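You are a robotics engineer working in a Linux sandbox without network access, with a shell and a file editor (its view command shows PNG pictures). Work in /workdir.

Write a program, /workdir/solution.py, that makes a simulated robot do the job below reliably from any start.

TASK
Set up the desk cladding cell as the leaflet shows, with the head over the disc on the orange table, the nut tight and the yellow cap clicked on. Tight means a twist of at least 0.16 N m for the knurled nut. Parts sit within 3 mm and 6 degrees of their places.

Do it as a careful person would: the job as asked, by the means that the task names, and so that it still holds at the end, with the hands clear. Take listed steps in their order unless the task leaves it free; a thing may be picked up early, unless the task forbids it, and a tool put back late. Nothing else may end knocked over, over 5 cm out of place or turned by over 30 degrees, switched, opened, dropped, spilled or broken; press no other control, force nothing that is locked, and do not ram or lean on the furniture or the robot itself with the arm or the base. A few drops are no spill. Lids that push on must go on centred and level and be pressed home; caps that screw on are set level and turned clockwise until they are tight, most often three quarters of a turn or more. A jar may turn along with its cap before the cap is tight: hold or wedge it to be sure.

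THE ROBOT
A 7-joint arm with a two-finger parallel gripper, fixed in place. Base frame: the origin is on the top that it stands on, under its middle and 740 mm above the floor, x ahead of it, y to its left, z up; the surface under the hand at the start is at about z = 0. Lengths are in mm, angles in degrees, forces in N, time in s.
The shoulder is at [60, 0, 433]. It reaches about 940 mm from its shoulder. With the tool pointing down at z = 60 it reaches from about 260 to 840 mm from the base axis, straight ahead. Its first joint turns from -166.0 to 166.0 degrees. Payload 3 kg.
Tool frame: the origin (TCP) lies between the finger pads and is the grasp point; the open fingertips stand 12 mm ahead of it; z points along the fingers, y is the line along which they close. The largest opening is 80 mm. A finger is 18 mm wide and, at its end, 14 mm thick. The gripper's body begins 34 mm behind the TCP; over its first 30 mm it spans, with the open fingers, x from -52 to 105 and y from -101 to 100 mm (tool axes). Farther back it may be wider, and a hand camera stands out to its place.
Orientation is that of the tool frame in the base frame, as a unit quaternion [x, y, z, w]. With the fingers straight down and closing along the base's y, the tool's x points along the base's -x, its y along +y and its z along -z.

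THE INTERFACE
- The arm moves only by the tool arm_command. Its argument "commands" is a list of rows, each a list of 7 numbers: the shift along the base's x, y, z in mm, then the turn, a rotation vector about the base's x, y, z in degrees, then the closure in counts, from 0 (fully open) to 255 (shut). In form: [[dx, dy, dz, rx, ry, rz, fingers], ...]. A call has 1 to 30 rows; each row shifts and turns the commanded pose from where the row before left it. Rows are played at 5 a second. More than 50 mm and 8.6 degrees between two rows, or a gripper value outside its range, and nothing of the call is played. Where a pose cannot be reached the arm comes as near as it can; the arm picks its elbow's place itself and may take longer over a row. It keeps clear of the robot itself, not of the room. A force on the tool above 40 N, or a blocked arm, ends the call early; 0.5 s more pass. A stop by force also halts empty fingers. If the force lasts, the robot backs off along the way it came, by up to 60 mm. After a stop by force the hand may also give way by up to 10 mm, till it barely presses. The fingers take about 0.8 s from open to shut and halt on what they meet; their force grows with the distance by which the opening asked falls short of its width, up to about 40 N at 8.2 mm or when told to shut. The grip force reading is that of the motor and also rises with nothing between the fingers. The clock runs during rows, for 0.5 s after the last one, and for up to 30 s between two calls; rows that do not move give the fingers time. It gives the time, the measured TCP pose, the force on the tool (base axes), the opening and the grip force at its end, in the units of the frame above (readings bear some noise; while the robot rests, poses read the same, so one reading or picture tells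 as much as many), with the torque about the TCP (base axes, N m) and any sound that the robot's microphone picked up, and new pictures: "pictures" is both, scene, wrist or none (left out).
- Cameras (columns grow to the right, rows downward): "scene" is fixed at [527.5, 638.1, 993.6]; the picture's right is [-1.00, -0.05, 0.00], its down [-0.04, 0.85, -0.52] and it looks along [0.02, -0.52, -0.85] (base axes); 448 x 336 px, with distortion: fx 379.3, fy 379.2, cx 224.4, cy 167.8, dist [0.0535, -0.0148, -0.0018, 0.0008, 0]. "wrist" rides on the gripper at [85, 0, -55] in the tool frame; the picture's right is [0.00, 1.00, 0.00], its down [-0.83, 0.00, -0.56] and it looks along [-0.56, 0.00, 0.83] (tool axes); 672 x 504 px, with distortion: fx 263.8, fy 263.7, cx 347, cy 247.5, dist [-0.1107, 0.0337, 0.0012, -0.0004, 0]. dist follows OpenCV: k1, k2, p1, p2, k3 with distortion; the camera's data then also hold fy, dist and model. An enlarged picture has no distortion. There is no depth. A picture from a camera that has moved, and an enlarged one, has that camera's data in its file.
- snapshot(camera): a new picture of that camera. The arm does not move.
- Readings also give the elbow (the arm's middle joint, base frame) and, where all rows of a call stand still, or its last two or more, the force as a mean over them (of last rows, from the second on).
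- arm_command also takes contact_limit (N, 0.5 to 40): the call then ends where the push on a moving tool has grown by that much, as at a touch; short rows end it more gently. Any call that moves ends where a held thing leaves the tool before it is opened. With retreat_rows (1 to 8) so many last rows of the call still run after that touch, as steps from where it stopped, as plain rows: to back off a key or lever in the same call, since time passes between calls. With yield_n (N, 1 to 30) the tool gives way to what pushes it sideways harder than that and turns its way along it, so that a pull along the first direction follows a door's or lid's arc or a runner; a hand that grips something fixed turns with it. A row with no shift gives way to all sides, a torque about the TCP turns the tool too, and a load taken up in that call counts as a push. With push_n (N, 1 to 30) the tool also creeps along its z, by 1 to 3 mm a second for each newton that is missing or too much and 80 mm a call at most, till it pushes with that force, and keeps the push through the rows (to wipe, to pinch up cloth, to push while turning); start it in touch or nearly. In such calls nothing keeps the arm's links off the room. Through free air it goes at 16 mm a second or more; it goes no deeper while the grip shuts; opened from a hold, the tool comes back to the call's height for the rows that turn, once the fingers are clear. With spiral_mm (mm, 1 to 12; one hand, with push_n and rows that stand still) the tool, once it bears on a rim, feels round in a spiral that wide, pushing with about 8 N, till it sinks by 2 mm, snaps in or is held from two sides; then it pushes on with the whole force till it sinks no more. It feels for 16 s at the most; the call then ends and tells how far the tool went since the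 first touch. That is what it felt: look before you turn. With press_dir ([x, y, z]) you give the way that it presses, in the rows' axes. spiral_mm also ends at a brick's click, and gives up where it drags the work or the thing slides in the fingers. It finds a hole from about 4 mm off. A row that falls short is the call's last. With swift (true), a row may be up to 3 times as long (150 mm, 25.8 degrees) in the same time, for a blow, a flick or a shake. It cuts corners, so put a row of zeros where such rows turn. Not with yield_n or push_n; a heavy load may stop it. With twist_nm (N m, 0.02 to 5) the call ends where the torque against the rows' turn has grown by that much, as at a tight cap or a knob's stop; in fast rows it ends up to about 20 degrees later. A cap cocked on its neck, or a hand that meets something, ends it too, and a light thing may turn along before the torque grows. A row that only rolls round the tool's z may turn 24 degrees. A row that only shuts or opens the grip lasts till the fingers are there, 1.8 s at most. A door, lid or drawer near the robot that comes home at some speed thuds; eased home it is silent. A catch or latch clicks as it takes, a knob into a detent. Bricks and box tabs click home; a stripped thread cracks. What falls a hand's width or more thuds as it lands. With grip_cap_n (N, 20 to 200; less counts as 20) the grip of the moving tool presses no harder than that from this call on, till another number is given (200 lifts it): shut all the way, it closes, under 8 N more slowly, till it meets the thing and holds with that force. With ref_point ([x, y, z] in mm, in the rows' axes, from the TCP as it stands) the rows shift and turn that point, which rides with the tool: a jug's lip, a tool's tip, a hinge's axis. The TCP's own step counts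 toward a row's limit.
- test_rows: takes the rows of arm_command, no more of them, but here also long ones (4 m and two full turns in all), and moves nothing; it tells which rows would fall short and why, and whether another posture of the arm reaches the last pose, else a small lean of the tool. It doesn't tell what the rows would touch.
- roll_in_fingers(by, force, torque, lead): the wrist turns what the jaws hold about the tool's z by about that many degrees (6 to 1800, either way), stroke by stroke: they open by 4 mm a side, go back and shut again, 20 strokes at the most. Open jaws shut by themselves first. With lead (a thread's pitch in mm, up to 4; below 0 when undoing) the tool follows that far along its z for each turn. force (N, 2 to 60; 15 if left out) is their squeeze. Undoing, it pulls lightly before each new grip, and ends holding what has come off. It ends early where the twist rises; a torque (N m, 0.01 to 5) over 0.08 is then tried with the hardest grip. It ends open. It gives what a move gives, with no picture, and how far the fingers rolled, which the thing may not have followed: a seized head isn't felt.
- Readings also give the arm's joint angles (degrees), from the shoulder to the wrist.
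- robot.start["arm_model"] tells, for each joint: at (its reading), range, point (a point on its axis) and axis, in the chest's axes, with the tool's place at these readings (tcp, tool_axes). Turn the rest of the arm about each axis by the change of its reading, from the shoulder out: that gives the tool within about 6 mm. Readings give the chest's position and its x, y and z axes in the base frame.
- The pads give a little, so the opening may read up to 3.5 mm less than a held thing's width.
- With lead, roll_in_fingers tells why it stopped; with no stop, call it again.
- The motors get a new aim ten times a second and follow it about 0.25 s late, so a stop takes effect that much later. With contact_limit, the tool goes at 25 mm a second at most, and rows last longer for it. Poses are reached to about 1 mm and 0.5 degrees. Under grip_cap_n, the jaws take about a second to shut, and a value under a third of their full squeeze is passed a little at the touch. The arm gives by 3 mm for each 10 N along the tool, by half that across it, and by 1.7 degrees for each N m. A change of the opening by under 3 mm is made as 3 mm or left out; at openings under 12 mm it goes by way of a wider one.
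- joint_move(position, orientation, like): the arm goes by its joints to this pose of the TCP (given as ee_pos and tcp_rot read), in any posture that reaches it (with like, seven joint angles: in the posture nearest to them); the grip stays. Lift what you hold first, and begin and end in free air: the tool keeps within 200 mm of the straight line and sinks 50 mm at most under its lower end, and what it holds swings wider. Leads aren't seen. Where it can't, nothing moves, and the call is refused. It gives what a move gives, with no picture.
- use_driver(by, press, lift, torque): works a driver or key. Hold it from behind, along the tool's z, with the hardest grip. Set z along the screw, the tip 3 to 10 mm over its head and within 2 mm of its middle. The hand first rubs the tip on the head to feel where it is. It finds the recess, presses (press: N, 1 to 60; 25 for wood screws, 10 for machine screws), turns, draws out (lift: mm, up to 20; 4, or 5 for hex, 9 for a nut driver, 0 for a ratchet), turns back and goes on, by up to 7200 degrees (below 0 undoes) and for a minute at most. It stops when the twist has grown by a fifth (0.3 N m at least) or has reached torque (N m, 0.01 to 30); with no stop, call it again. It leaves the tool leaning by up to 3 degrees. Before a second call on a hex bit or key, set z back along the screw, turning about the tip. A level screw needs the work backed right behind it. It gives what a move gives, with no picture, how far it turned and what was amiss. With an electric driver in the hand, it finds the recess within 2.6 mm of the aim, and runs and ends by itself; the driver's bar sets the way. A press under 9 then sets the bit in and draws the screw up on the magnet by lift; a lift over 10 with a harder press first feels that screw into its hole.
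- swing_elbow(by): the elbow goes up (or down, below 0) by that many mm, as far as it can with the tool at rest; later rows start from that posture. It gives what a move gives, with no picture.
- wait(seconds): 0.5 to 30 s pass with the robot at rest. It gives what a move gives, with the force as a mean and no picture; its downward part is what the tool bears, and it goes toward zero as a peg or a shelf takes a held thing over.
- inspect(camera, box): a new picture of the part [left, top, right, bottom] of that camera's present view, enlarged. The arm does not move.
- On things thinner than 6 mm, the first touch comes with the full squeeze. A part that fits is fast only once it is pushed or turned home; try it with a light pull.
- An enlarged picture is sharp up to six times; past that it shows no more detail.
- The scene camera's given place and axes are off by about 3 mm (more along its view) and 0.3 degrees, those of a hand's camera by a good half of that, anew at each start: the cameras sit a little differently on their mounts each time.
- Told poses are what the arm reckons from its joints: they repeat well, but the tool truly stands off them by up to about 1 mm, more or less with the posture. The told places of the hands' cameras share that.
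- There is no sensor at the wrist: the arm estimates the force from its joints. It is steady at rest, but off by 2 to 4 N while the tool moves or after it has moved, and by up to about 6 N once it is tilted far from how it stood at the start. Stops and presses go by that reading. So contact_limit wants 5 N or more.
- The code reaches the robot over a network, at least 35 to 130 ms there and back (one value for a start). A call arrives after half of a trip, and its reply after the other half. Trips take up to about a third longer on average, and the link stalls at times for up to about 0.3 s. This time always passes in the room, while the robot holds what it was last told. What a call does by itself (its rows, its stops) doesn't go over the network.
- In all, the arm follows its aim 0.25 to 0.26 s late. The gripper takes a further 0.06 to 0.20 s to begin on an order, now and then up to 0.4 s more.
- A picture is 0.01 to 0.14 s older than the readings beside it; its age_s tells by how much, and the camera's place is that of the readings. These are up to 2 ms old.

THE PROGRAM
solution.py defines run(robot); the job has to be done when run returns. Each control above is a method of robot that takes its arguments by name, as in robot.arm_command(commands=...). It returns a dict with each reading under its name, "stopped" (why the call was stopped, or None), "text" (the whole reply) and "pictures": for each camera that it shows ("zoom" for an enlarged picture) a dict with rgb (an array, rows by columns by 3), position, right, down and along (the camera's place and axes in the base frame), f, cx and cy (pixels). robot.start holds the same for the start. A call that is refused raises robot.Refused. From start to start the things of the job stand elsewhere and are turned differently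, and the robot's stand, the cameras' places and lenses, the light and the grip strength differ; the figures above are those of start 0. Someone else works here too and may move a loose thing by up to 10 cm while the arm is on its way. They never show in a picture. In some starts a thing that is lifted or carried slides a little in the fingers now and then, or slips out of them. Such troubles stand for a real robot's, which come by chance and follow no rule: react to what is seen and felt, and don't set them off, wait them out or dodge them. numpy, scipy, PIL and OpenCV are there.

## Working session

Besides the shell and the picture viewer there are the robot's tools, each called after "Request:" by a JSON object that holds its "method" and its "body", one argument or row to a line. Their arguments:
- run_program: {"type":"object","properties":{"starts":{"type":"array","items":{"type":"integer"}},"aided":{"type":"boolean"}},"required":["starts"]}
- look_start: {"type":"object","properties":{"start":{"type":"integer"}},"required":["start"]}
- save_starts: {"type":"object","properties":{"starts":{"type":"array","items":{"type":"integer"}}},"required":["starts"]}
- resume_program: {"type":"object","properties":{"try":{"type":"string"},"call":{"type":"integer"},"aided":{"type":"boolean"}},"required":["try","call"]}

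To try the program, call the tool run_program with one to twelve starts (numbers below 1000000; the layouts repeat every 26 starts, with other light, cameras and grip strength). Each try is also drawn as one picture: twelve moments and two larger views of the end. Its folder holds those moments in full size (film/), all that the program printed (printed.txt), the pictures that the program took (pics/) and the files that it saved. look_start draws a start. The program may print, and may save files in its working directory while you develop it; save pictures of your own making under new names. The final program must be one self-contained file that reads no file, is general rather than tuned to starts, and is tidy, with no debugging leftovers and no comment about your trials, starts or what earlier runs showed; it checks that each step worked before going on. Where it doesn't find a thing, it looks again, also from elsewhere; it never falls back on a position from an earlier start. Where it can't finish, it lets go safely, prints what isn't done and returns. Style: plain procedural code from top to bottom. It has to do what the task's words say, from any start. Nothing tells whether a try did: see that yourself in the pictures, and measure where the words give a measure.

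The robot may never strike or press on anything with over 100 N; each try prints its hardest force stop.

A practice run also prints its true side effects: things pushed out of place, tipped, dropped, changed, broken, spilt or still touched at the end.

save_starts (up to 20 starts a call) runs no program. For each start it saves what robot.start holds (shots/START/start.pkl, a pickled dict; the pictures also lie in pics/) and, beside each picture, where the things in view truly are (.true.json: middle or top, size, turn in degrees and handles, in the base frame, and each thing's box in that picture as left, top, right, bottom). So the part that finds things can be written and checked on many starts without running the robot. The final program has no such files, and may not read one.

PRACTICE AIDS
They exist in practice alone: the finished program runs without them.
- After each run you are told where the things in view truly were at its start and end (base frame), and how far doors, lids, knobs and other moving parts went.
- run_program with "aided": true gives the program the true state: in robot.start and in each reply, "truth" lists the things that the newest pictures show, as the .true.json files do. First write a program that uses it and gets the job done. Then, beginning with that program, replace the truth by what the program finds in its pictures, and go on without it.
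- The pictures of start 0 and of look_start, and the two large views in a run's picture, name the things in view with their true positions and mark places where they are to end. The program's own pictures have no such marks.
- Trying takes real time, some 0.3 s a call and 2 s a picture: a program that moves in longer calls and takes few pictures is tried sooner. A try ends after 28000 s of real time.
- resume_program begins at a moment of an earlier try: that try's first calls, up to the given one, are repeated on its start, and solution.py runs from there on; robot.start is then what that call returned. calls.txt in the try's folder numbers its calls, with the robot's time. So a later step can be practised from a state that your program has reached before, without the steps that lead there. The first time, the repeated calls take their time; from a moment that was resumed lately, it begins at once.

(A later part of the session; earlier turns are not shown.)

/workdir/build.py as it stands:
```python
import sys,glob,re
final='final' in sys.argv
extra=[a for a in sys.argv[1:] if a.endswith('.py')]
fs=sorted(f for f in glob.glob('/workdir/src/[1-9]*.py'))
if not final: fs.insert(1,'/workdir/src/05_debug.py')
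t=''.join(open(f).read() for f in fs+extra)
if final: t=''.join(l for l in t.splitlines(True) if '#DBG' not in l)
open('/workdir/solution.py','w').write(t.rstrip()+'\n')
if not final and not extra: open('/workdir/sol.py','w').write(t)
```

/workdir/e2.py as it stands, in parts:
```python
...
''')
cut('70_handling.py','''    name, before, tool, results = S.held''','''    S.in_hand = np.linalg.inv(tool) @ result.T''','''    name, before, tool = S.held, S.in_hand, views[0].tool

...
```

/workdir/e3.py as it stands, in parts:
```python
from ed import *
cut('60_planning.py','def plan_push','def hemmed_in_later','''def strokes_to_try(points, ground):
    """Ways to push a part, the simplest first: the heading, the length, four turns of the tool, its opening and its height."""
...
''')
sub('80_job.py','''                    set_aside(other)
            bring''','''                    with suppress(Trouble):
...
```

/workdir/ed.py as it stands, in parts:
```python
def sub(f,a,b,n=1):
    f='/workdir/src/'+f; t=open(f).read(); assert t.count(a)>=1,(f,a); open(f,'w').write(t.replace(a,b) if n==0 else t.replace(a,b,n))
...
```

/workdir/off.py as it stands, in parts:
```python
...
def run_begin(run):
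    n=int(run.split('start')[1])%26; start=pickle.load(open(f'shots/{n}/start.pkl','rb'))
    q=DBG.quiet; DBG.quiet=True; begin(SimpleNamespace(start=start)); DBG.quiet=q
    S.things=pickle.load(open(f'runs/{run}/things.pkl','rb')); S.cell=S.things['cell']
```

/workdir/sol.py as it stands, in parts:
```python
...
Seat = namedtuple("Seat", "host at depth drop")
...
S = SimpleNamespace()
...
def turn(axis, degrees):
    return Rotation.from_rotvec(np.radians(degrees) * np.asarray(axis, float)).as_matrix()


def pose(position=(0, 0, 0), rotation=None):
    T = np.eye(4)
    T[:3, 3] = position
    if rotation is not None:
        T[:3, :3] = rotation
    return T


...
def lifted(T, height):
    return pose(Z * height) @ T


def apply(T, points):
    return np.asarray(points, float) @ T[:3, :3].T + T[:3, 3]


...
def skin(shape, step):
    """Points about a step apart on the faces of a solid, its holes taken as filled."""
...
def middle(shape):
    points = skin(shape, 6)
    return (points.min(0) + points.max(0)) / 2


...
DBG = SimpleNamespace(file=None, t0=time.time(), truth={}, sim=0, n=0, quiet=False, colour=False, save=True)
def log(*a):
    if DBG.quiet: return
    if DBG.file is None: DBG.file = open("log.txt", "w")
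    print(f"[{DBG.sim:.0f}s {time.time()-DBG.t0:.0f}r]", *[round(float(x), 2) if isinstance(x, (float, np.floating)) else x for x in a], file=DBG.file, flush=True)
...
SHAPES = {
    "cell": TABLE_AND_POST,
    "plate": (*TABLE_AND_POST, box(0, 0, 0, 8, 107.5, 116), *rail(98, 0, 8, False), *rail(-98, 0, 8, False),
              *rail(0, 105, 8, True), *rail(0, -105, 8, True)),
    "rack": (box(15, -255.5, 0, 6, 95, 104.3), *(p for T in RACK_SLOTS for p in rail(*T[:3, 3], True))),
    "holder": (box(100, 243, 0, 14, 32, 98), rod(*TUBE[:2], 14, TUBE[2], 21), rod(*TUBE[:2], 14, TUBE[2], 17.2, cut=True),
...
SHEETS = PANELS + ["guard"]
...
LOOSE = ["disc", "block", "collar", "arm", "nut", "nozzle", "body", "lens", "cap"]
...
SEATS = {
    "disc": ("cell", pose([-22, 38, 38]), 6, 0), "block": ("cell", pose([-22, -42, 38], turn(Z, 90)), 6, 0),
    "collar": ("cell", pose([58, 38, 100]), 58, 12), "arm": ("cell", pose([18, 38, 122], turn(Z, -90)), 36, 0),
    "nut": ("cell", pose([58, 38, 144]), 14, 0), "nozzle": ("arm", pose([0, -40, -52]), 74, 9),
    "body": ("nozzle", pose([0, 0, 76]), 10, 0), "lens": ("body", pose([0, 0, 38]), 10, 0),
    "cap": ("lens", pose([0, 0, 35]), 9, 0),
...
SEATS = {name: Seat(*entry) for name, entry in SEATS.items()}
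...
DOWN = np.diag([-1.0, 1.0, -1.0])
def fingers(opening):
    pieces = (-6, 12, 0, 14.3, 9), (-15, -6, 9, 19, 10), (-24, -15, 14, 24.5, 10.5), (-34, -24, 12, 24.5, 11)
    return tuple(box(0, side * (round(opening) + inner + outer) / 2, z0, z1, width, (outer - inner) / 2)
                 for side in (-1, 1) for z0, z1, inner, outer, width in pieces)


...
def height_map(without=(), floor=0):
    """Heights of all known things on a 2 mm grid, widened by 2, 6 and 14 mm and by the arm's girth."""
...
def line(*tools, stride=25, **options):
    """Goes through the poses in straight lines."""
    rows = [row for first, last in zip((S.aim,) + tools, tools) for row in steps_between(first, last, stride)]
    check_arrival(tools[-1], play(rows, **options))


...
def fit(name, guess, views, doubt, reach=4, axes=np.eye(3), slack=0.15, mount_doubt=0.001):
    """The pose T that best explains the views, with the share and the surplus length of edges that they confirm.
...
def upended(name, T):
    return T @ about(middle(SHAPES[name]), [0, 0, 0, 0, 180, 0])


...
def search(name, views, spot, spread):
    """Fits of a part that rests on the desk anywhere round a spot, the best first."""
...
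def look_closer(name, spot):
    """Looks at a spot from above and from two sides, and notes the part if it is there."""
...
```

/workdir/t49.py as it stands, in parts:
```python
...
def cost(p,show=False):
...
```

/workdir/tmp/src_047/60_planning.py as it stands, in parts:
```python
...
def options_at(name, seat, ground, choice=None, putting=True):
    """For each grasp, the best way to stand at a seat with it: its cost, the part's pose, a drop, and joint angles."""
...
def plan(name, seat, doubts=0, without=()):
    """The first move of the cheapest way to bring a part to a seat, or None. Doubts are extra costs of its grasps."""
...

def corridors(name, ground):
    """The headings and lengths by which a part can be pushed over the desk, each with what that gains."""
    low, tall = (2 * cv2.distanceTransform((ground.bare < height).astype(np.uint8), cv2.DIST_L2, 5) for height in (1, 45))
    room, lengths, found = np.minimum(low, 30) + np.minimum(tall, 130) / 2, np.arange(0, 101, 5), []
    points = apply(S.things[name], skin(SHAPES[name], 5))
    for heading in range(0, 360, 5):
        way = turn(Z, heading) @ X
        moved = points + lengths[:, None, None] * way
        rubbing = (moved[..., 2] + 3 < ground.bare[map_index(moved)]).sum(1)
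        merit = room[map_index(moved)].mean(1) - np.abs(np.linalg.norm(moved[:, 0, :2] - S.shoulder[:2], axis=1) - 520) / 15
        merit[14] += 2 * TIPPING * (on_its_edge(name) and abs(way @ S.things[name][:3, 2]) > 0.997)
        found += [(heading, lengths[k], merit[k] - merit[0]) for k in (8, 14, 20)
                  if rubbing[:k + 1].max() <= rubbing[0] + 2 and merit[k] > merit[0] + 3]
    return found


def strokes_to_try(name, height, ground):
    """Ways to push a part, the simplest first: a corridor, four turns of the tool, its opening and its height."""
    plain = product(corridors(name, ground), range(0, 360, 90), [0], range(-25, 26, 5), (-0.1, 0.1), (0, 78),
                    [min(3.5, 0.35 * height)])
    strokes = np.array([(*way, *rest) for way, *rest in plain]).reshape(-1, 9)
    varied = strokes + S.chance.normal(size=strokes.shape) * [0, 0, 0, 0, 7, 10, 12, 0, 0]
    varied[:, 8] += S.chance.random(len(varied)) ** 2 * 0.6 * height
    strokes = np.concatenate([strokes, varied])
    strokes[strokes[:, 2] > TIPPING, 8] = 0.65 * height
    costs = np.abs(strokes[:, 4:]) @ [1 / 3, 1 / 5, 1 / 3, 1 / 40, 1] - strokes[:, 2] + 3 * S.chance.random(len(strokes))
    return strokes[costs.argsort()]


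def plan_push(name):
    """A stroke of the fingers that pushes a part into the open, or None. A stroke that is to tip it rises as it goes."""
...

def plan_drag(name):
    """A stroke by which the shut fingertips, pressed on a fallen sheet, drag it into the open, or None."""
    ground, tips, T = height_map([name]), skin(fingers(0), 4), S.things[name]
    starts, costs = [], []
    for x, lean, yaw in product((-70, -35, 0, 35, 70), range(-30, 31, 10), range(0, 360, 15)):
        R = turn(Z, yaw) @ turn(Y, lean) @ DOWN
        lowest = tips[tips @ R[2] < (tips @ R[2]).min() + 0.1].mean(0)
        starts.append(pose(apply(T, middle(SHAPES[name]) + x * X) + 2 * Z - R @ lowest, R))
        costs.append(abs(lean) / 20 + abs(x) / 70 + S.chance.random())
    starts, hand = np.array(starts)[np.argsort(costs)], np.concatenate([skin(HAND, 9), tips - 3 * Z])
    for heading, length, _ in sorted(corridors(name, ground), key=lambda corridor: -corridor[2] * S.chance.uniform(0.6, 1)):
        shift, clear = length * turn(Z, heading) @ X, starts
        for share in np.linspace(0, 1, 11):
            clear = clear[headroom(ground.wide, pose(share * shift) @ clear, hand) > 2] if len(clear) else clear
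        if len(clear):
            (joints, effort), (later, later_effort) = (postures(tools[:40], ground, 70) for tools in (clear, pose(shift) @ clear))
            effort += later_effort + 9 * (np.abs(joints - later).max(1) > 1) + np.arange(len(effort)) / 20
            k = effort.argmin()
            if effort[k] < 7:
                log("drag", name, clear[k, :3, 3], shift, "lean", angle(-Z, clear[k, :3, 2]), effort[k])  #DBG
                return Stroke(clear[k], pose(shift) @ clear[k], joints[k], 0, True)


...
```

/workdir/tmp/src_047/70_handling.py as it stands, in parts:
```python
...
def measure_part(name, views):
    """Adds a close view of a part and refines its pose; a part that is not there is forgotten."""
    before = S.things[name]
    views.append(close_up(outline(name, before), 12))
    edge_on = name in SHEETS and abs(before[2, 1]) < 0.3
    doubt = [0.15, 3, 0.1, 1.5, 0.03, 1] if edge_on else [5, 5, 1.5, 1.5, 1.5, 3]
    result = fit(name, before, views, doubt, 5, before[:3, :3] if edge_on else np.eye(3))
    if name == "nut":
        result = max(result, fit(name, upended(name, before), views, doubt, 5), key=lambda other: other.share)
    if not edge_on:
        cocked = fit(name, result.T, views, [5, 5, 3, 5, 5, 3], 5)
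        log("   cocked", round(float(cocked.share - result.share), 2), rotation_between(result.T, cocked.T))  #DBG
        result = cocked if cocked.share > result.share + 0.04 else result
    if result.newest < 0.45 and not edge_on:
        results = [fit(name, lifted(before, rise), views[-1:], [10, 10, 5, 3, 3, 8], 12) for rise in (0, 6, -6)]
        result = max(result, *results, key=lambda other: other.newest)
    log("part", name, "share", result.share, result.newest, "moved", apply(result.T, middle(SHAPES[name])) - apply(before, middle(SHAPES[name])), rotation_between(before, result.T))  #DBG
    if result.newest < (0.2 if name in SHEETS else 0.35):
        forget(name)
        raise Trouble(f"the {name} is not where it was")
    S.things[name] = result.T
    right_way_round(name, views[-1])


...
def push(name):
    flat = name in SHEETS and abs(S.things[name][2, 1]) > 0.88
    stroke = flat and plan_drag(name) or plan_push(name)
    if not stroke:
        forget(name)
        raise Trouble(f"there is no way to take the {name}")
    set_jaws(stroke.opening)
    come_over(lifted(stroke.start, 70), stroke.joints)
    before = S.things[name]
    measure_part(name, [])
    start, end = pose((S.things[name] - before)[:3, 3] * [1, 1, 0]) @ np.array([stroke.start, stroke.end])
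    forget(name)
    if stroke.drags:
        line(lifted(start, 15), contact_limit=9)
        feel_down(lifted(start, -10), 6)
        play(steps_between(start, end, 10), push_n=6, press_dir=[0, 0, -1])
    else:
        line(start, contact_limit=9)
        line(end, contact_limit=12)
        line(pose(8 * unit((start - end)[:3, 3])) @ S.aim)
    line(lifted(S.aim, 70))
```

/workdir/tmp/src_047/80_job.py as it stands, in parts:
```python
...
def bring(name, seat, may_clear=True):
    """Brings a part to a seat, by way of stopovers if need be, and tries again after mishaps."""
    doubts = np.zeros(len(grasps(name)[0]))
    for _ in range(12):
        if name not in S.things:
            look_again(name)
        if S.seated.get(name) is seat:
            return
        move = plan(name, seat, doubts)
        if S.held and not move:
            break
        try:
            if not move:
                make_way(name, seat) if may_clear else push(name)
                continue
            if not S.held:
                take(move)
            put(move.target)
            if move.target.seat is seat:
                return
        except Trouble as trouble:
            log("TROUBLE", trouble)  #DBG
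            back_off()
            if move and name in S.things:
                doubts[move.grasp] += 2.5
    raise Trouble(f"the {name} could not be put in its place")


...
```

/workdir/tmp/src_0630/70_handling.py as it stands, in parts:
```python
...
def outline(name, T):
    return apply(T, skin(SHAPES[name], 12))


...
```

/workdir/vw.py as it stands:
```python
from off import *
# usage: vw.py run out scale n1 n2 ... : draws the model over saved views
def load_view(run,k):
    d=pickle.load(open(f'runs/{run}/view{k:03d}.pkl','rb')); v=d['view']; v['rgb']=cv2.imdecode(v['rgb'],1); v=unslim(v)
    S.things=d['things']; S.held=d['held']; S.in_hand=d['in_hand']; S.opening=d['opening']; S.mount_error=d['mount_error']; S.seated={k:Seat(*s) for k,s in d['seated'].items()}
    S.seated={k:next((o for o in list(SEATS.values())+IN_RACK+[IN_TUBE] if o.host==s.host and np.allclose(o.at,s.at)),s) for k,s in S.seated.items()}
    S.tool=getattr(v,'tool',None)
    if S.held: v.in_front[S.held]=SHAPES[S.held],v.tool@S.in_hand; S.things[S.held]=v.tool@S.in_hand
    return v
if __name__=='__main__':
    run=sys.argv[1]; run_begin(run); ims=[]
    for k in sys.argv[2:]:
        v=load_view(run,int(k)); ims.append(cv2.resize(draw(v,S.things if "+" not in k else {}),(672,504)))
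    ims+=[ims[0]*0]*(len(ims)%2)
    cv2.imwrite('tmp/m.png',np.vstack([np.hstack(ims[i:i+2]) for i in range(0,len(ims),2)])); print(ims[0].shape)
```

View /workdir/tmp/m.png

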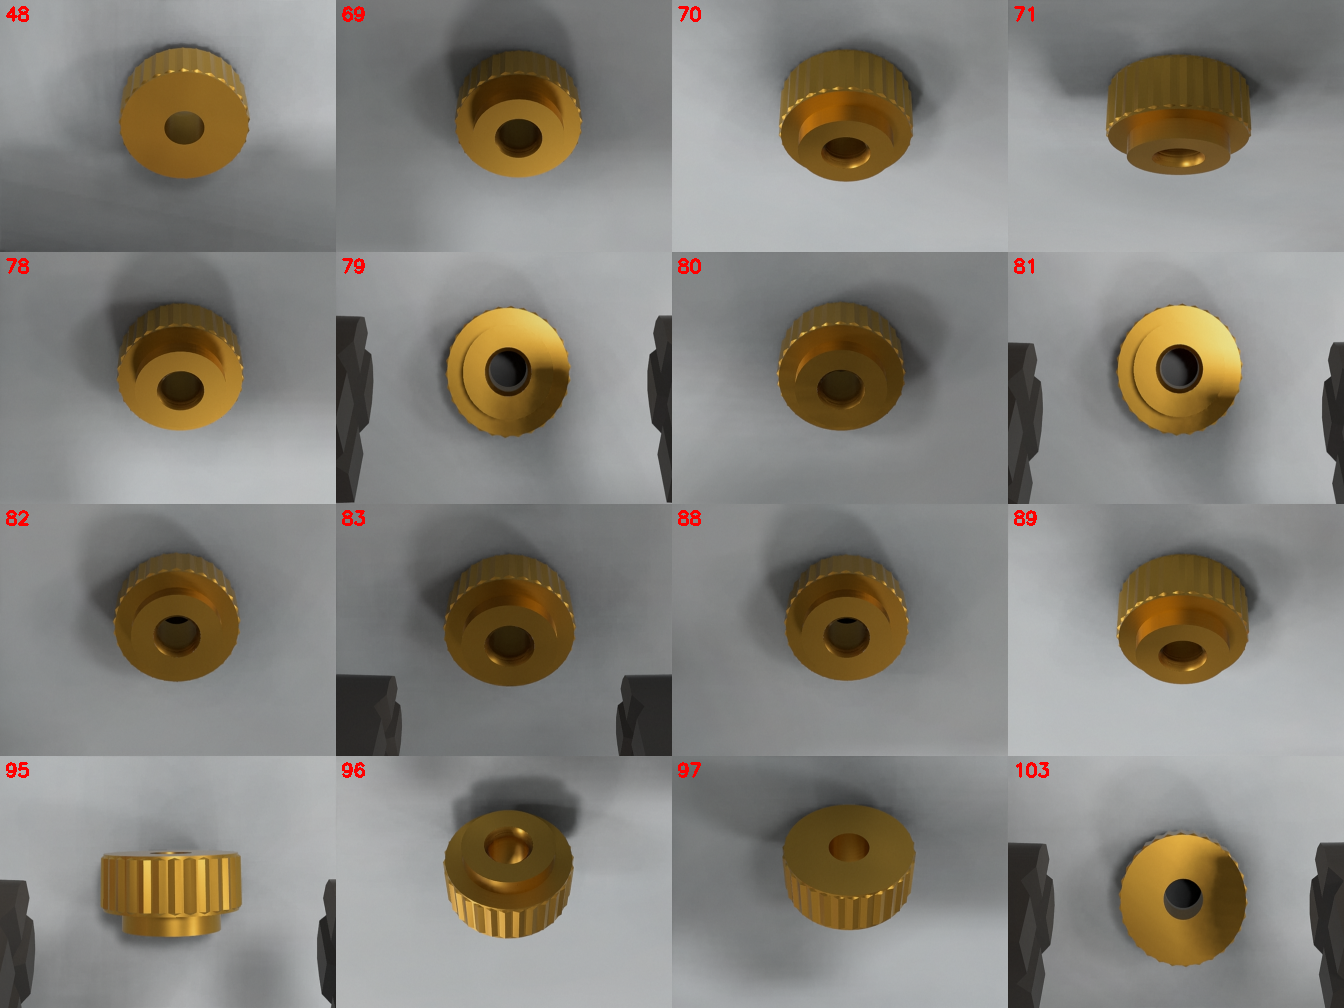

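```bash
cd /workdir && cat > t66.py <<'E'
from vw import *
import re
DBG.quiet=True
for d in sorted(sum((glob.glob('runs/'+p) for p in sys.argv[1:]),[])):
    run=d.split('/')[1]
    try: run_begin(run)
    except Exception as e: continue
    ks=[]; k=None
    for l in open(d+'/log.txt'):
        m=re.search(r'\bview (\d+)$',l.strip())
        if m: k=int(m[1])
        if 'part nut' in l: ks.append(k)
    for k in ks[:(99 if '146' in run else 1)]:
        v=load_view(run,k); before=S.things['nut']; doubt=[5,5,1.5,1.5,1.5,3]
        a,b=(fit('nut',T,[v],doubt,5) for T in (before,upended('nut',before)))
        print(run,k,'z',before[2,2].round(1),'keep %.2f %4.0f'%(a.share,a.surplus),' flip %.2f %4.0f'%(b.share,b.surplus))
E
python3 t66.py '047_*' '043_*'
```

```text
043_start131 56 z 1.0 keep 0.83   70  flip 0.30  -51
043_start132 56 z 1.0 keep 0.84   72  flip 0.26  -62
043_start133 55 z 1.0 keep 0.82   70  flip 0.30  -52
043_start134 51 z 1.0 keep 0.82   69  flip 0.34  -37
043_start135 61 z 1.0 keep 0.83   71  flip 0.31  -48
043_start136 55 z 1.0 keep 0.83   74  flip 0.31  -48
043_start137 48 z 1.0 keep 0.83   70  flip 0.30  -48
043_start138 101 z 1.0 keep 0.86   76  flip 0.36  -31
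043_start139 48 z 1.0 keep 0.86   77  flip 0.29  -52
043_start140 52 z 1.0 keep 0.82   70  flip 0.36  -32
043_start141 48 z 1.0 keep 0.84   73  flip 0.31  -48
043_start142 55 z 1.0 keep 0.80   65  flip 0.25  -66
047_start143 55 z 1.0 keep 0.80   65  flip 0.27  -58
047_start144 48 z 1.0 keep 0.82   68  flip 0.30  -50
047_start146 48 z 1.0 keep 0.81   68  flip 0.32  -42
047_start146 49 z 1.0 keep 0.80   65  flip 0.26  -64
047_start146 59 z 0.0 keep 0.82   68  flip 0.41  -14
047_start146 60 z -0.0 keep 0.82   70  flip 0.39  -20
047_start146 69 z 1.0 keep 0.69   44  flip 0.70   82
047_start146 70 z -1.0 keep 0.75   95  flip 0.41   -8
047_start146 71 z -1.0 keep 0.82  111  flip 0.43   -4
047_start146 78 z 1.0 keep 0.68   44  flip 0.72   89
047_start146 79 z -1.0 keep 0.76   94  flip 0.83   52
047_start146 80 z 1.0 keep 0.73   53  flip 0.74   99
047_start146 81 z -1.0 keep 0.73   84  flip 0.83   54
047_start146 82 z 1.0 keep 0.74   57  flip 0.74   99
047_start146 83 z 1.0 keep 0.76   57  flip 0.74   95
047_start146 88 z 1.0 keep 0.72   54  flip 0.75  101
047_start146 89 z -1.0 keep 0.74   92  flip 0.60   29
047_start146 90 z -1.0 keep 0.81  109  flip 0.43   -4
047_start146 95 z 0.0 keep 0.19  -58  flip 0.44   -2
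047_start146 96 z 0.0 keep 0.71   47  flip 0.74   96
047_start146 97 z 0.0 keep 0.77   61  flip 0.22  -75
047_start146 98 z 0.0 keep 0.79   65  flip 0.30  -52
047_start146 103 z 1.0 keep 0.83   74  flip 0.15 -101
047_start147 48 z 1.0 keep 0.84   72  flip 0.28  -56
047_start148 55 z 1.0 keep 0.82   69  flip 0.42   -9
047_start149 48 z 1.0 keep 0.80   66  flip 0.29  -53
047_start150 48 z 1.0 keep 0.81   67  flip 0.26  -62
047_start151 48 z 1.0 keep 0.88   82  flip 0.53   27
047_start152 56 z 1.0 keep 0.82   69  flip 0.26  -62
047_start153 55 z 1.0 keep 0.82   69  flip 0.37  -28
047_start154 48 z 1.0 keep 0.80   66  flip 0.36  -30
```

```bash
cd /workdir && cat > tmp/e1.py <<'E'
from ed import sub
sub('70_handling.py','''        result = max(result, fit(name, upended(name, before), views, doubt, 5), key=lambda other: other.share)
''','''        results = [fit(name, guess, views, doubt, reach) for guess in (before, upended(name, before)) for reach in (5, 10)]
        result = max(results, key=lambda other: other.surplus)
''')
sub('80_job.py','''    for _ in range(12):
        if name not in S.things:''','''    for _ in range(20):
        if name not in S.things:''')
sub('70_handling.py','''    stroke = flat and plan_drag(name) or plan_push(name)
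''','''    stroke = flat and plan_drag(name) or plan_push(name) or name in LOOSE and plan_drag(name)
''')
sub('60_planning.py','''    """A stroke by which the shut fingertips, pressed on a fallen sheet, drag it into the open, or None."""
    ground, tips, T = height_map([name]), skin(fingers(0), 4), S.things[name]
    starts, costs = [], []
    for x, lean, yaw in product((-70, -35, 0, 35, 70), range(-30, 31, 10), range(0, 360, 15)):
        R = turn(Z, yaw) @ turn(Y, lean) @ DOWN
        lowest = tips[tips @ R[2] < (tips @ R[2]).min() + 0.1].mean(0)
        starts.append(pose(apply(T, middle(SHAPES[name]) + x * X) + 2 * Z - R @ lowest, R))
''','''    """A stroke by which the shut fingertips, pressed on top of a part, drag it into the open, or None."""
    ground, tips, T = height_map([name]), skin(fingers(0), 4), S.things[name]
    half_height, starts, costs = 2 if name in SHEETS else np.ptp(outline(name, T)[:, 2]) / 2, [], []
    for x, lean, yaw in product((-70, -35, 0, 35, 70) if name in SHEETS else [0], range(-30, 31, 10), range(0, 360, 15)):
        R = turn(Z, yaw) @ turn(Y, lean) @ DOWN
        lowest = tips[tips @ R[2] < (tips @ R[2]).min() + 0.1].mean(0)
        starts.append(pose(apply(T, middle(SHAPES[name]) + x * X) + half_height * Z - R @ lowest, R))
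''')
E
PYTHONPATH=. python3 tmp/e1.py && python3 build.py && cat > t67.py <<'E'
from vw import *
run='047_start145'; run_begin(run); v=load_view(run,39); S.held=None; S.joints=v.joints; name='disc'
C=S.things['cell']
for y in -17,-30,-45,-57,-68:
  for x in 60,:
    S.things[name]=C@pose([x,y,7]); t=time.time()
    print('==',x,y,'plan',plan(name,SEATS[name]) is not None,'corr',[(int(h),int(l),round(float(g))) for h,l,g in corridors(name,height_map([name]))],'push',plan_push(name) is not None,'drag',plan_drag(name) is not None,round(time.time()-t))
E
python3 t67.py; python3 vw.py 047_start145 36 37 38 47
```

```text
[0s 14r] drag disc [368.13 233.61  39.89] [ -0. -40.   0.] lean 30.0 0.55
== 60 -17 plan False corr [(265, 40, 17), (270, 40, 17)] push False drag True 14
== 60 -30 plan False corr [] push False drag False 11
[0s 32r] plan disc to cell final cost 4.26 2.4 1.36 grip [ 0.   0.  20.5] leans [30, 30] askew [0, 0] drop 0.0
== 60 -45 plan True corr [] push False drag False 8
== 60 -57 plan False corr [] push False drag False 8
== 60 -68 plan False corr [] push False drag False 8
(504, 672, 3)
```

View /workdir/tmp/m.png

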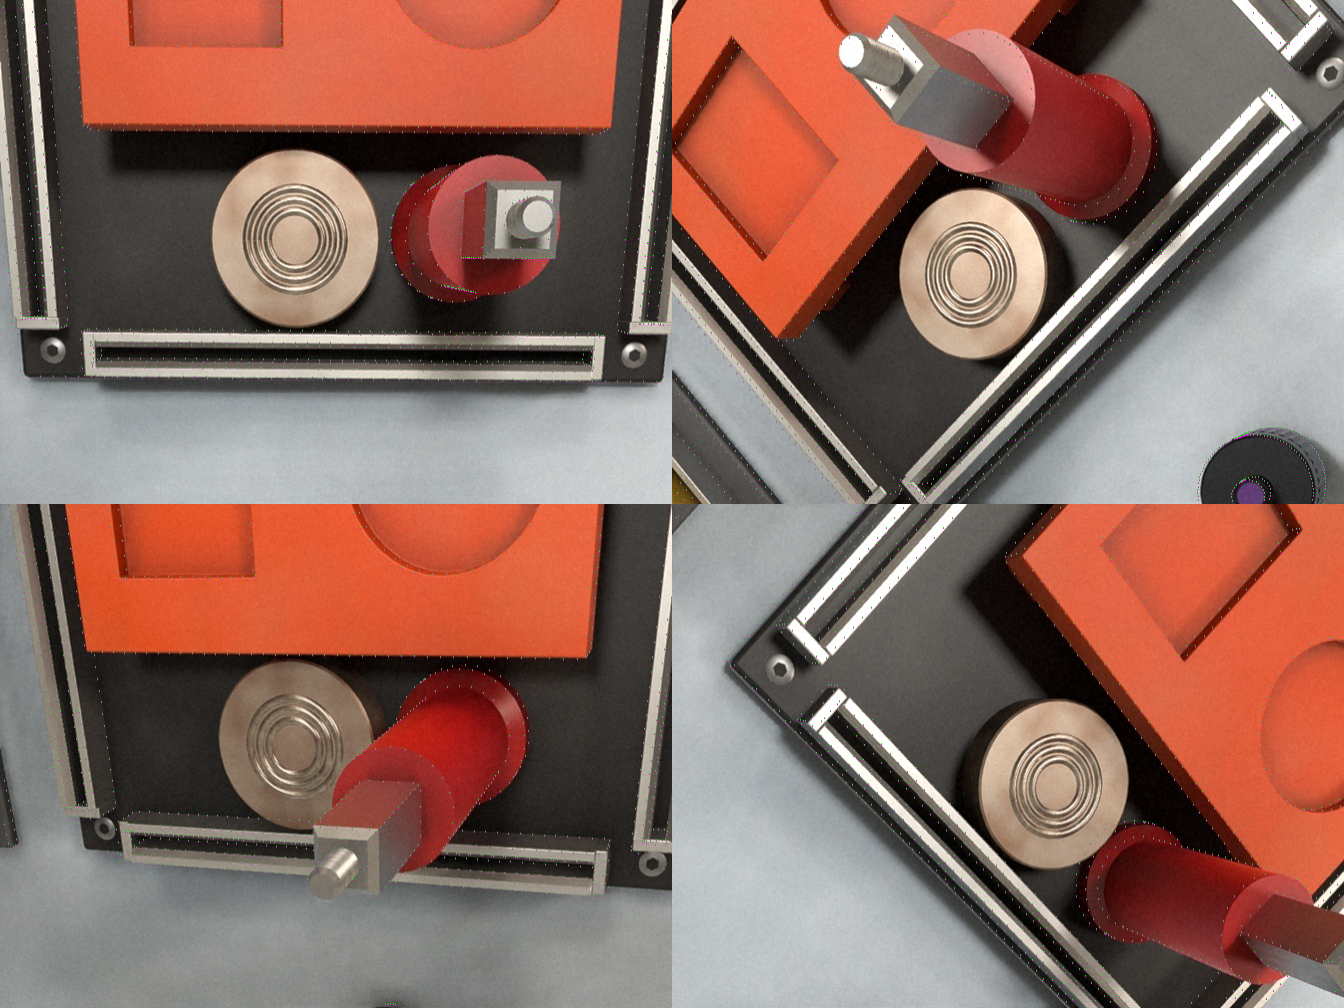

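```bash
cd /workdir && cat > tmp/e1.py <<'E'
from ed import sub
sub('60_planning.py','''def corridors(name, ground):
    """The headings and lengths by which a part can be pushed over the desk, each with what that gains."""''','''def corridors(name, ground, steps):
    """The headings and lengths, in steps of 5 mm, by which a part can be slid, each with the room that it gains."""''')
sub('60_planning.py','''        found += [(heading, lengths[k], merit[k] - merit[0]) for k in (8, 14, 20)
                  if rubbing[:k + 1].max() <= rubbing[0] + 2 and merit[k] > merit[0] + 3]
''','''        found += [(heading, lengths[k], merit[k] - merit[0]) for k in steps if rubbing[:k + 1].max() <= rubbing[0] + 2]
''')
sub('60_planning.py','''    plain = product(corridors(name, ground), range(0, 360, 90), [0], range(-25, 26, 5), (-0.1, 0.1), (0, 78),
                    [min(3.5, 0.35 * height)])
''','''    ways = [way for way in corridors(name, ground, (8, 14, 20)) if way[2] > 3]
    plain = product(ways, range(0, 360, 90), [0], range(-25, 26, 5), (-0.1, 0.1), (0, 78), [min(3.5, 0.35 * height)])
''')
sub('60_planning.py','''def plan_drag(name):''','''def shifts_to_try(name, ground):
    """Shifts by which to drag a part: first those that end where it is easy to take, then those that gain room."""
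    ways = sorted(corridors(name, ground, range(2, 21)), key=lambda way: -way[2] * S.chance.uniform(0.4, 1))
    shifts, worths = [length * turn(Z, heading) @ X for heading, length, _ in ways], np.array([way[2] for way in ways])
    for k in range(0, len(ways), 1 + len(ways) // 50):
        there = Seat(None, pose(shifts[k]) @ S.things[name], 20, 0)
        worths[k] += max(0, 100 - 8 * options_at(name, there, ground, putting=False).cost.min())
    return [shifts[k] for k in np.argsort(-worths * S.chance.uniform(0.8, 1, len(ways)))[:200] if worths[k] > 3]


def plan_drag(name):''')
sub('60_planning.py','''    for heading, length, _ in sorted(corridors(name, ground), key=lambda corridor: -corridor[2] * S.chance.uniform(0.6, 1)):
        shift, clear = length * turn(Z, heading) @ X, starts
''','''    for shift in shifts_to_try(name, ground):
        clear = starts
''')
E
PYTHONPATH=. python3 tmp/e1.py && python3 build.py && sed -i "s/'corr',\[.*\],'push'/'push'/" t67.py && python3 t67.py; grep -E "view [0-9]+$|found guard" runs/043_start140/log.txt | awk '/view/{v=$NF} /found/{print v, $0}'
```

```text
[0s 41r] drag disc [368.13 233.61  39.89] [ -2.18 -24.9    0.  ] lean 30.0 0.56
== 60 -17 plan False push False drag True 40
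[0s 80r] drag disc [369.62 219.71  37.  ] [-0.87 -9.96  0.  ] lean 0.0 0.05
== 60 -30 plan False push False drag True 40
[0s 93r] plan disc to cell final cost 4.26 2.4 1.36 grip [ 0.   0.  20.5] leans [30, 30] askew [0, 0] drop 0.0
[0s 127r] drag disc [369.54 204.71  37.  ] [2.59 9.66 0.  ] lean 0.0 0.0
== 60 -45 plan True push False drag True 47
[0s 163r] drag disc [369.48 192.71  37.  ] [ 1.31 14.94  0.  ] lean 0.0 0.0
== 60 -57 plan False push False drag True 36
[0s 203r] drag disc [369.42 181.71  37.  ] [ 2.61 29.89  0.  ] lean 0.0 0.01
== 60 -68 plan False push False drag True 40
126 [850s 1628r] found guard [754.21 326.06  19.58] unseen
131 [895s 1744r] found guard [755.97 227.96  18.28] unseen
136 [942s 1839r] found guard [757.31 154.06  12.83] unseen
```

```bash
cd /workdir && cat > t68.py <<'E'
from vw import *
run='043_start140'; run_begin(run)
for k in 127,132:
    v=load_view(run,k); S.held=None; S.joints=v.joints; name='guard'; t=time.time()
    print(k,apply(S.things[name],middle(SHAPES[name])),plan_drag(name) is not None,time.time()-t)
E
python3 t68.py; python3 res.py 047_start145 38 'bring("disc", SEATS["disc"])'
```

```text
[0s 5r] drag guard [754.21 326.06  33.58] [  8.72 -99.62   0.  ] lean 0.0 0.0
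127 [754.21 326.06  19.58] True 4.652924299240112
[0s 13r] drag guard [755.97 227.96  32.28] [ 17.36 -98.48   0.  ] lean 0.0 0.05
132 [755.97 227.96  18.28] True 8.677510499954224
['82 149.2 s joint_move', '83 149.3 s inspect']
```

Request:
{"method": "resume_program", "body": {
  "try": "047_start145",
  "call": 83,
  "aided": true
}}

```text
start 145: the program ran to its end; ended at 419 s after 115 calls; force stops 0; side effects: none; picture: runs/048_start145/film.png
truly, at the start (base frame, mm): workpiece disc middle [472.0, 122.0, 9.0], turned -117.0 degrees; small die block middle [163.0, 355.0, 12.0], turned 10.0 degrees; height collar middle [93.0, 404.0, 11.0], turned 14.0 degrees; head arm middle [312.0, 654.0, 11.0], turned -162.0 degrees; powder nozzle middle [237.0, 449.0, 43.0], turned 179.0 degrees; head body middle [480.0, 530.0, 24.0], turned 157.0 degrees; lens barrel middle [490.0, 261.0, 22.0], turned 98.0 degrees; green screen panel middle [325.0, -33.0, 69.0], turned 0.0 degrees; green screen panel middle [325.0, -89.0, 69.0], turned 0.0 degrees; green screen panel middle [325.0, 23.0, 69.0], turned 0.0 degrees; gold spatter guard middle [325.0, 79.0, 32.0], turned 0.0 degrees; knurled nut middle [474.0, 606.0, 8.0], turned 110.0 degrees; yellow dust cap middle [244.0, 468.0, 8.0], turned 151.0 degrees
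truly, at the end (base frame, mm): workpiece disc middle [370.0, 234.0, 17.0], turned -89.0 degrees; small die block middle [163.0, 355.0, 12.0], turned 10.0 degrees; height collar middle [93.0, 404.0, 11.0], turned 14.0 degrees; head arm middle [312.0, 654.0, 11.0], turned -162.0 degrees; powder nozzle middle [237.0, 449.0, 43.0], turned 179.0 degrees; head body middle [480.0, 530.0, 24.0], turned 157.0 degrees; lens barrel middle [490.0, 261.0, 22.0], turned 98.0 degrees; green screen panel middle [325.0, -33.0, 69.0], turned 0.0 degrees; green screen panel middle [325.0, -89.0, 69.0], turned 0.0 degrees; green screen panel middle [325.0, 23.0, 69.0], turned 0.0 degrees; gold spatter guard middle [325.0, 79.0, 32.0], turned 0.0 degrees; knurled nut middle [474.0, 606.0, 8.0], turned 110.0 degrees; yellow dust cap middle [244.0, 468.0, 8.0], turned 151.0 degrees
Gave up: the disc is nowhere to be seen
```

```bash
cd /workdir; python3 lg.py '048_start145' 'plan|TROUBLE|found|drag|push|truth|grip|seated|FINAL' | cut -c1-200 | head -60
```

```text
== 048_start145
180 found disc [574.69 395.73 37.69] TRUE-EST [-204.7 -161.7 -20.7] tilt 0/88.2
180 TROUBLE there is no way to take the disc
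419 FINAL disc [82. -54.1 -30.] tilt 0; block [-124.6 146.9 -38.] tilt 0; collar [-275. 116.3 -100.] tilt 0; arm [-16. 366.1 -122.] tilt 0; nut [105.9 318.3 -143.5] tilt 0; nozzle [-51. 160.9 -70.] ti
```

```bash
cd /workdir && cat > tmp/e1.py <<'E'
from ed import sub
sub('70_handling.py','''    line(lifted(S.aim, 70))
''','''    line(lifted(S.aim, 70))
    if stroke.drags:
        look_closer(name, apply(before, middle(SHAPES[name])) + (end - start)[:3, 3])
''')
E
PYTHONPATH=. python3 tmp/e1.py && tail -22 src/70_handling.py && python3 res.py 047_start145 38 'look_closer("disc", np.array([374.0, 248, 20]))
bring("disc", SEATS["disc"])'
```

```text
    flat = name in SHEETS and abs(S.things[name][2, 1]) > 0.88
    stroke = flat and plan_drag(name) or plan_push(name) or name in LOOSE and plan_drag(name)
    if not stroke:
        forget(name)
        raise Trouble(f"there is no way to take the {name}")
    set_jaws(stroke.opening)
    come_over(lifted(stroke.start, 70), stroke.joints)
    before = S.things[name]
    measure_part(name, [])
    start, end = pose((S.things[name] - before)[:3, 3] * [1, 1, 0]) @ np.array([stroke.start, stroke.end])
    forget(name)
    if stroke.drags:
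        line(lifted(start, 15), contact_limit=9)
        feel_down(lifted(start, -10), 6)
        play(steps_between(start, end, 10), push_n=6, press_dir=[0, 0, -1])
    else:
        line(start, contact_limit=9)
        line(end, contact_limit=12)
        line(pose(8 * unit((start - end)[:3, 3])) @ S.aim)
    line(lifted(S.aim, 70))
    if stroke.drags:
        look_closer(name, apply(before, middle(SHAPES[name])) + (end - start)[:3, 3])
['82 149.2 s joint_move', '83 149.3 s inspect']
```

Request:
{"method": "resume_program", "body": {
  "try": "047_start145",
  "call": 83,
  "aided": true
}}

```text
start 145: the program ran to its end; ended at 265 s after 57 calls; force stops 0; side effects: none; picture: runs/049_start145/film.png
truly, at the start (base frame, mm): workpiece disc middle [472.0, 122.0, 9.0], turned -117.0 degrees; small die block middle [163.0, 355.0, 12.0], turned 10.0 degrees; height collar middle [93.0, 404.0, 11.0], turned 14.0 degrees; head arm middle [312.0, 654.0, 11.0], turned -162.0 degrees; powder nozzle middle [237.0, 449.0, 43.0], turned 179.0 degrees; head body middle [480.0, 530.0, 24.0], turned 157.0 degrees; lens barrel middle [490.0, 261.0, 22.0], turned 98.0 degrees; green screen panel middle [325.0, -33.0, 69.0], turned 0.0 degrees; green screen panel middle [325.0, -89.0, 69.0], turned 0.0 degrees; green screen panel middle [325.0, 23.0, 69.0], turned 0.0 degrees; gold spatter guard middle [325.0, 79.0, 32.0], turned 0.0 degrees; knurled nut middle [474.0, 606.0, 8.0], turned 110.0 degrees; yellow dust cap middle [244.0, 468.0, 8.0], turned 151.0 degrees
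truly, at the end (base frame, mm): workpiece disc middle [288.0, 288.0, 47.0], turned 50.0 degrees; small die block middle [163.0, 355.0, 12.0], turned 10.0 degrees; height collar middle [93.0, 404.0, 11.0], turned 14.0 degrees; head arm middle [312.0, 654.0, 11.0], turned -162.0 degrees; powder nozzle middle [237.0, 449.0, 43.0], turned 179.0 degrees; head body middle [480.0, 530.0, 24.0], turned 157.0 degrees; lens barrel middle [490.0, 261.0, 22.0], turned 98.0 degrees; green screen panel middle [325.0, -33.0, 69.0], turned 0.0 degrees; green screen panel middle [325.0, -89.0, 69.0], turned 0.0 degrees; green screen panel middle [325.0, 23.0, 69.0], turned 0.0 degrees; gold spatter guard middle [325.0, 79.0, 32.0], turned 0.0 degrees; knurled nut middle [474.0, 606.0, 8.0], turned 110.0 degrees; yellow dust cap middle [244.0, 468.0, 8.0], turned 151.0 degrees
```

```bash
cd /workdir; python3 lg.py '049_start145' 'plan|TROUBLE|found|drag|push|truth|grip|seated|FINAL' | cut -c1-200 | head -60
```

```text
== 049_start145
158 found disc [369.26 232.78 15.55] TRUE-EST [0.7 1.2 1.5] tilt 0/1.3
158 drag disc [367.71 233.68 40.06] [-0. -25. 0.] lean 30.0 0.66
206 truth workpiece disc [370.0 215.0 17.0] yaw -89.0 tilt 0
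216 found disc [370.87 215.05 15.67] TRUE-EST [-0.9 -0.1 1.3] tilt 0/0.7
216 plan disc to cell final cost 3.36 1.98 0.88 grip [0. 0. 20.5] leans [21 20] askew [0 0] drop 0.0
238 grip disc 55.6 55.7 [1.9 0.9 0.9]
239 truth workpiece disc [370.0 215.0 57.0] yaw -89.0 tilt 0
241 truth workpiece disc [369.0 216.0 103.0] yaw -89.0 tilt 0
242 truth workpiece disc [370.0 215.0 148.0] yaw -89.0 tilt 0
243 truth workpiece disc [369.0 215.0 192.0] yaw -89.0 tilt 0
245 truth workpiece disc [287.0 289.0 193.0] yaw 50.0 tilt 1
246 truth workpiece disc [287.0 289.0 149.0] yaw 51.0 tilt 1
247 truth workpiece disc [287.0 290.0 103.0] yaw 51.0 tilt 1
251 truth workpiece disc [288.0 289.0 65.0] yaw 51.0 tilt 1
253 truth workpiece disc [288.0 289.0 61.0] yaw 50.0 tilt 1
254 truth workpiece disc [288.0 288.0 59.0] yaw 50.0 tilt 1
255 truth workpiece disc [287.0 289.0 56.0] yaw 50.0 tilt 1
257 truth workpiece disc [288.0 289.0 47.0] yaw 50.0 tilt 1
261 seated disc 0.8 0.11 TRUE-EST [-1.3 0.5 -0.6] tilt 0/0.1
265 FINAL disc [-1.3 0.4 0.2] tilt 0; block [-125.9 147.4 -37.8] tilt 0; collar [-276.3 116.8 -99.8] tilt 0; arm [-17.3 366.6 -121.8] tilt 0; nut [104.5 318.8 -143.3] tilt 0; nozzle [-52.3 161.4 -69.8
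```

```bash
cd /workdir; rm -rf tmp/src_050; cp -r src tmp/src_050; cat tmp/drops4.py; echo ------; cat tmp/drops.py; echo -----; cat t33.py; python3 t33.py 2>/dev/null | tail -50
```

```text
def run(robot):
    begin(robot)
    rng = np.random.default_rng(int(abs(robot.start["ee_pos"][1]) * 10))
    try:
        survey()
        for name in PANELS[:2]:
            bring(name, SEATS[name])
        second = rng.random() < 0.4
        if second:
            bring("guard", IN_RACK[1]); bring("panel 3", SEATS["panel 3"])
        take(plan("guard", SEATS["guard"] if second else IN_RACK[1]))
        cell = S.things["cell"]
        goal = cell[:3, :3] @ ([rng.uniform(-120, 0), rng.uniform(-10, 10), rng.uniform(20, 100)] if second else [rng.uniform(-20, 20), rng.uniform(-70, -10), rng.uniform(0, 30)])
        with suppress(Trouble):
            line(lifted(S.aim, goal[2]), about(S.aim[:3, 3] + goal, [0, 0, 0, *rng.normal(0, 4, 3)]) @ pose(goal) @ S.aim, contact_limit=8)
        log("DROP", second, goal)
        set_jaws(30); play([np.zeros(6)] * 3); set_jaws(0); back_off()
        if not second:
            with suppress(Trouble):
                bring("guard", IN_RACK[1])
        for name in "panel 3", "guard":
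            bring(name, SEATS[name])
    except Trouble as trouble:
        print("Gave up:", trouble)
    withdraw()
    dbg_final()
------


_by_joints, _take, _travel = by_joints, take, travel
DBG.dropped, DBG.budget = {}, None
DROP_NAMES = LOOSE
def travel(tool, joints, ground):
    if S.held in DROP_NAMES and S.held not in DBG.dropped:
        whole = np.linalg.norm((tool - S.tool)[:3, 3]) * 1.15
        DBG.budget = DBG.rng.uniform(20, whole)
    else:
        DBG.budget = None
    _travel(tool, joints, ground)
    DBG.budget = None
def by_joints(tool, joints, halvings=3):
    way = (tool - S.tool)[:3, 3]; d = np.linalg.norm(way)
    if DBG.budget is not None and S.held:
        if DBG.budget < d:
            DBG.dropped[S.held] = 1
            share = DBG.budget / d; DBG.budget = None
            n = int(d / 40) + 1; k = max(1, int(round(n * share)))
            steps = steps_between(S.aim, tool, 40); k = max(1, int(len(steps) * share)); wide = closure_for(S.opening + 14)
            rows = [[*r, 255 if i < k - 2 else wide] for i, r in enumerate(steps[:k + 1])][-30:] + [[0] * 6 + [wide]] * 2
            reply = note(S.robot.arm_command(commands=rows[:30])); S.aim = S.tool
            log("FORCED DROP", S.held, S.tool[:3, 3], "cell", unapply(S.things["cell"], S.tool[:3, 3]), reply.get("heard"))
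            set_jaws(0)
            raise Trouble(f"the {S.held} slipped in the fingers")
        DBG.budget -= d
    return _by_joints(tool, joints, halvings)
def run(robot):
    begin(robot)
    DBG.rng = np.random.default_rng(int(abs(robot.start["ee_pos"][0] * 1000 + robot.start["ee_pos"][1] * 10)))
    try:
        survey()
        for name in LOOSE:
            if name == "arm":
                for other in filter(hemmed_in_later, LOOSE[4:]):
                    with suppress(Trouble):
                        set_aside(other)
            bring(name, SEATS[name])
    except Trouble as trouble:
        print("Gave up:", trouble)
    withdraw()
    dbg_final()
    print("Not done:", [name for name in LOOSE if S.seated.get(name) is not SEATS[name]])
-----
import glob,re,sys,numpy as np
for f in sorted(sum((glob.glob(f'/workdir/runs/{p}/log.txt') for p in sys.argv[1:]),[])):
    g=None; last=[]
    for l in open(f):
        m=re.match(r'\[(\d+)s \d+r\]\s+(.*)',l)
        if not m: continue
        t,s=int(m[1]),m[2]
        if s.startswith('. '):
            p=np.array(re.match(r'\. \[(.*?)\]',s)[1].split(','),float); last.append((t,p,re.search(r'op (\S+)',s)[1],'left the tool' in s))
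        if s.startswith('grip '): g=last[-1]; n=len(last)
        if 'slipped in' in s and g:
            print(f.split('/')[-2],s.split()[2],'dt',t-g[0],'calls',len(last)-n,'from',g[1].round(),'prev',last[-2][1].round(),'now',last[-1][1].round(),'op',last[-1][2],last[-1][3])
```

```bash
cd /workdir && python3 t33.py '047_*' '043_*' '036_*' '032_*' '029_*' | cut -c1-170; python3 - <<'E'
import glob,re
for p in '043','047','036','032':
    n=sum(sum(' grip ' in l and 'plan' not in l for l in open(f)) for f in glob.glob(f'/workdir/runs/{p}_*/log.txt')); print(p,n)
E
```

```text
029_start30 nut dt 5 calls 3 from [472. 550.  14.] prev [471. 550.  99.] now [454. 519. 139.] op 0.0 True
029_start46 guard dt 3 calls 2 from [  79. -276.   43.] prev [  79. -275.   79.] now [  31. -280.  143.] op 0.0 True
029_start50 arm dt 3 calls 2 from [763. 342.  16.] prev [763. 342.  54.] now [760. 268. 120.] op 0.0 True
029_start50 arm dt 6 calls 4 from [758. 335.  16.] prev [696. 168. 184.] now [611.  81. 217.] op 0.0 True
029_start52 arm dt 3 calls 2 from [661. 292.  16.] prev [660. 291.  55.] now [661. 266.  78.] op 0.0 True
032_start101 body dt 1 calls 1 from [458. 317.  38.] prev [458. 317.  38.] now [458. 317.  78.] op 28.6 True
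032_start103 guard dt 2 calls 1 from [427. -32.  43.] prev [427. -32.  43.] now [426. -32.  79.] op 0.0 True
032_start104 lens dt 3 calls 2 from [662.  84.  33.] prev [662.  83.  73.] now [662.  83. 118.] op 0.0 True
032_start107 block dt 3 calls 2 from [667. -84.  21.] prev [666. -84.  61.] now [ 627. -142.  104.] op 0.0 True
032_start109 collar dt 3 calls 2 from [418. 655.  20.] prev [418. 655.  60.] now [418. 655. 105.] op 0.0 True
036_start112 nozzle dt 5 calls 3 from [662. -28.  28.] prev [661. -28. 112.] now [662. -28. 159.] op 0.0 True
036_start112 arm dt 3 calls 2 from [700. 201.  16.] prev [698. 201.  56.] now [690. 236.  59.] op 0.0 True
036_start112 arm dt 4 calls 3 from [703. 249.  16.] prev [702. 250.  99.] now [650. 196. 173.] op 0.0 True
036_start118 arm dt 3 calls 2 from [769. 258.  16.] prev [768. 258.  55.] now [768. 258. 101.] op 0.0 True
036_start118 arm dt 1 calls 1 from [768. 257.  16.] prev [768. 257.  16.] now [769. 257.  56.] op 11.4 True
036_start118 guard dt 18 calls 3 from [ 295. -192.   41.] prev [ 326. -222.  137.] now [ 458. -140.  216.] op 0.0 True
036_start123 nut dt 2 calls 2 from [161. 597.  15.] prev [161. 597.  55.] now [205. 576.  77.] op 0.0 True
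036_start125 arm dt 4 calls 2 from [ 750. -381.   24.] prev [ 749. -381.   64.] now [ 621. -413.  175.] op 0.0 True
036_start130 arm dt 2 calls 1 from [660. 292.  16.] prev [660. 292.  16.] now [661. 292.  56.] op 0.0 True
043_start132 guard dt 1 calls 1 from [  23. -346.   43.] prev [  23. -346.   43.] now [  23. -345.   78.] op 3.1 False
043_start134 nozzle dt 6 calls 3 from [101. 463.  26.] prev [193. 476. 146.] now [242. 455. 256.] op 0.0 True
043_start136 guard dt 1 calls 1 from [392. -67.  43.] prev [392. -67.  43.] now [392. -68.  79.] op 3.0 False
043_start139 body dt 8 calls 4 from [437. 626.  38.] prev [350. 515. 216.] now [338. 497. 225.] op 0.0 True
043_start139 panel dt 4 calls 2 from [305.  17. 115.] prev [305.  17. 152.] now [379. 131. 260.] op 3.1 False
043_start140 guard dt 3 calls 2 from [721. 326.  43.] prev [722. 326.  79.] now [768. 328. 136.] op 0.0 True
047_start145 disc dt 5 calls 2 from [472. 122.  20.] prev [471. 122.  60.] now [443. 196. 142.] op 1.3 True
047_start145 disc dt 7 calls 3 from [470. 194.  20.] prev [470. 194. 105.] now [409. 257. 197.] op 5.9 True
047_start146 nut dt 8 calls 3 from [324. 128.  15.] prev [366. 136.  86.] now [399. 133. 129.] op 0.0 True
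047_start146 nut dt 10 calls 5 from [280. 136.  17.] prev [425. 297.  66.] now [425. 298.  47.] op 0.0 True
047_start146 nut dt 4 calls 2 from [458. 332.  18.] prev [458. 332.  58.] now [448. 315.  60.] op 0.0 True
047_start150 nut dt 4 calls 2 from [ 567. -232.   15.] prev [ 566. -233.   55.] now [ 500. -287.  116.] op 0.0 True
047_start153 guard dt 2 calls 2 from [ 287. -176.   44.] prev [ 287. -175.   80.] now [ 287. -175.   80.] op 0.0 True
043 191
047 169
036 178
032 185
```

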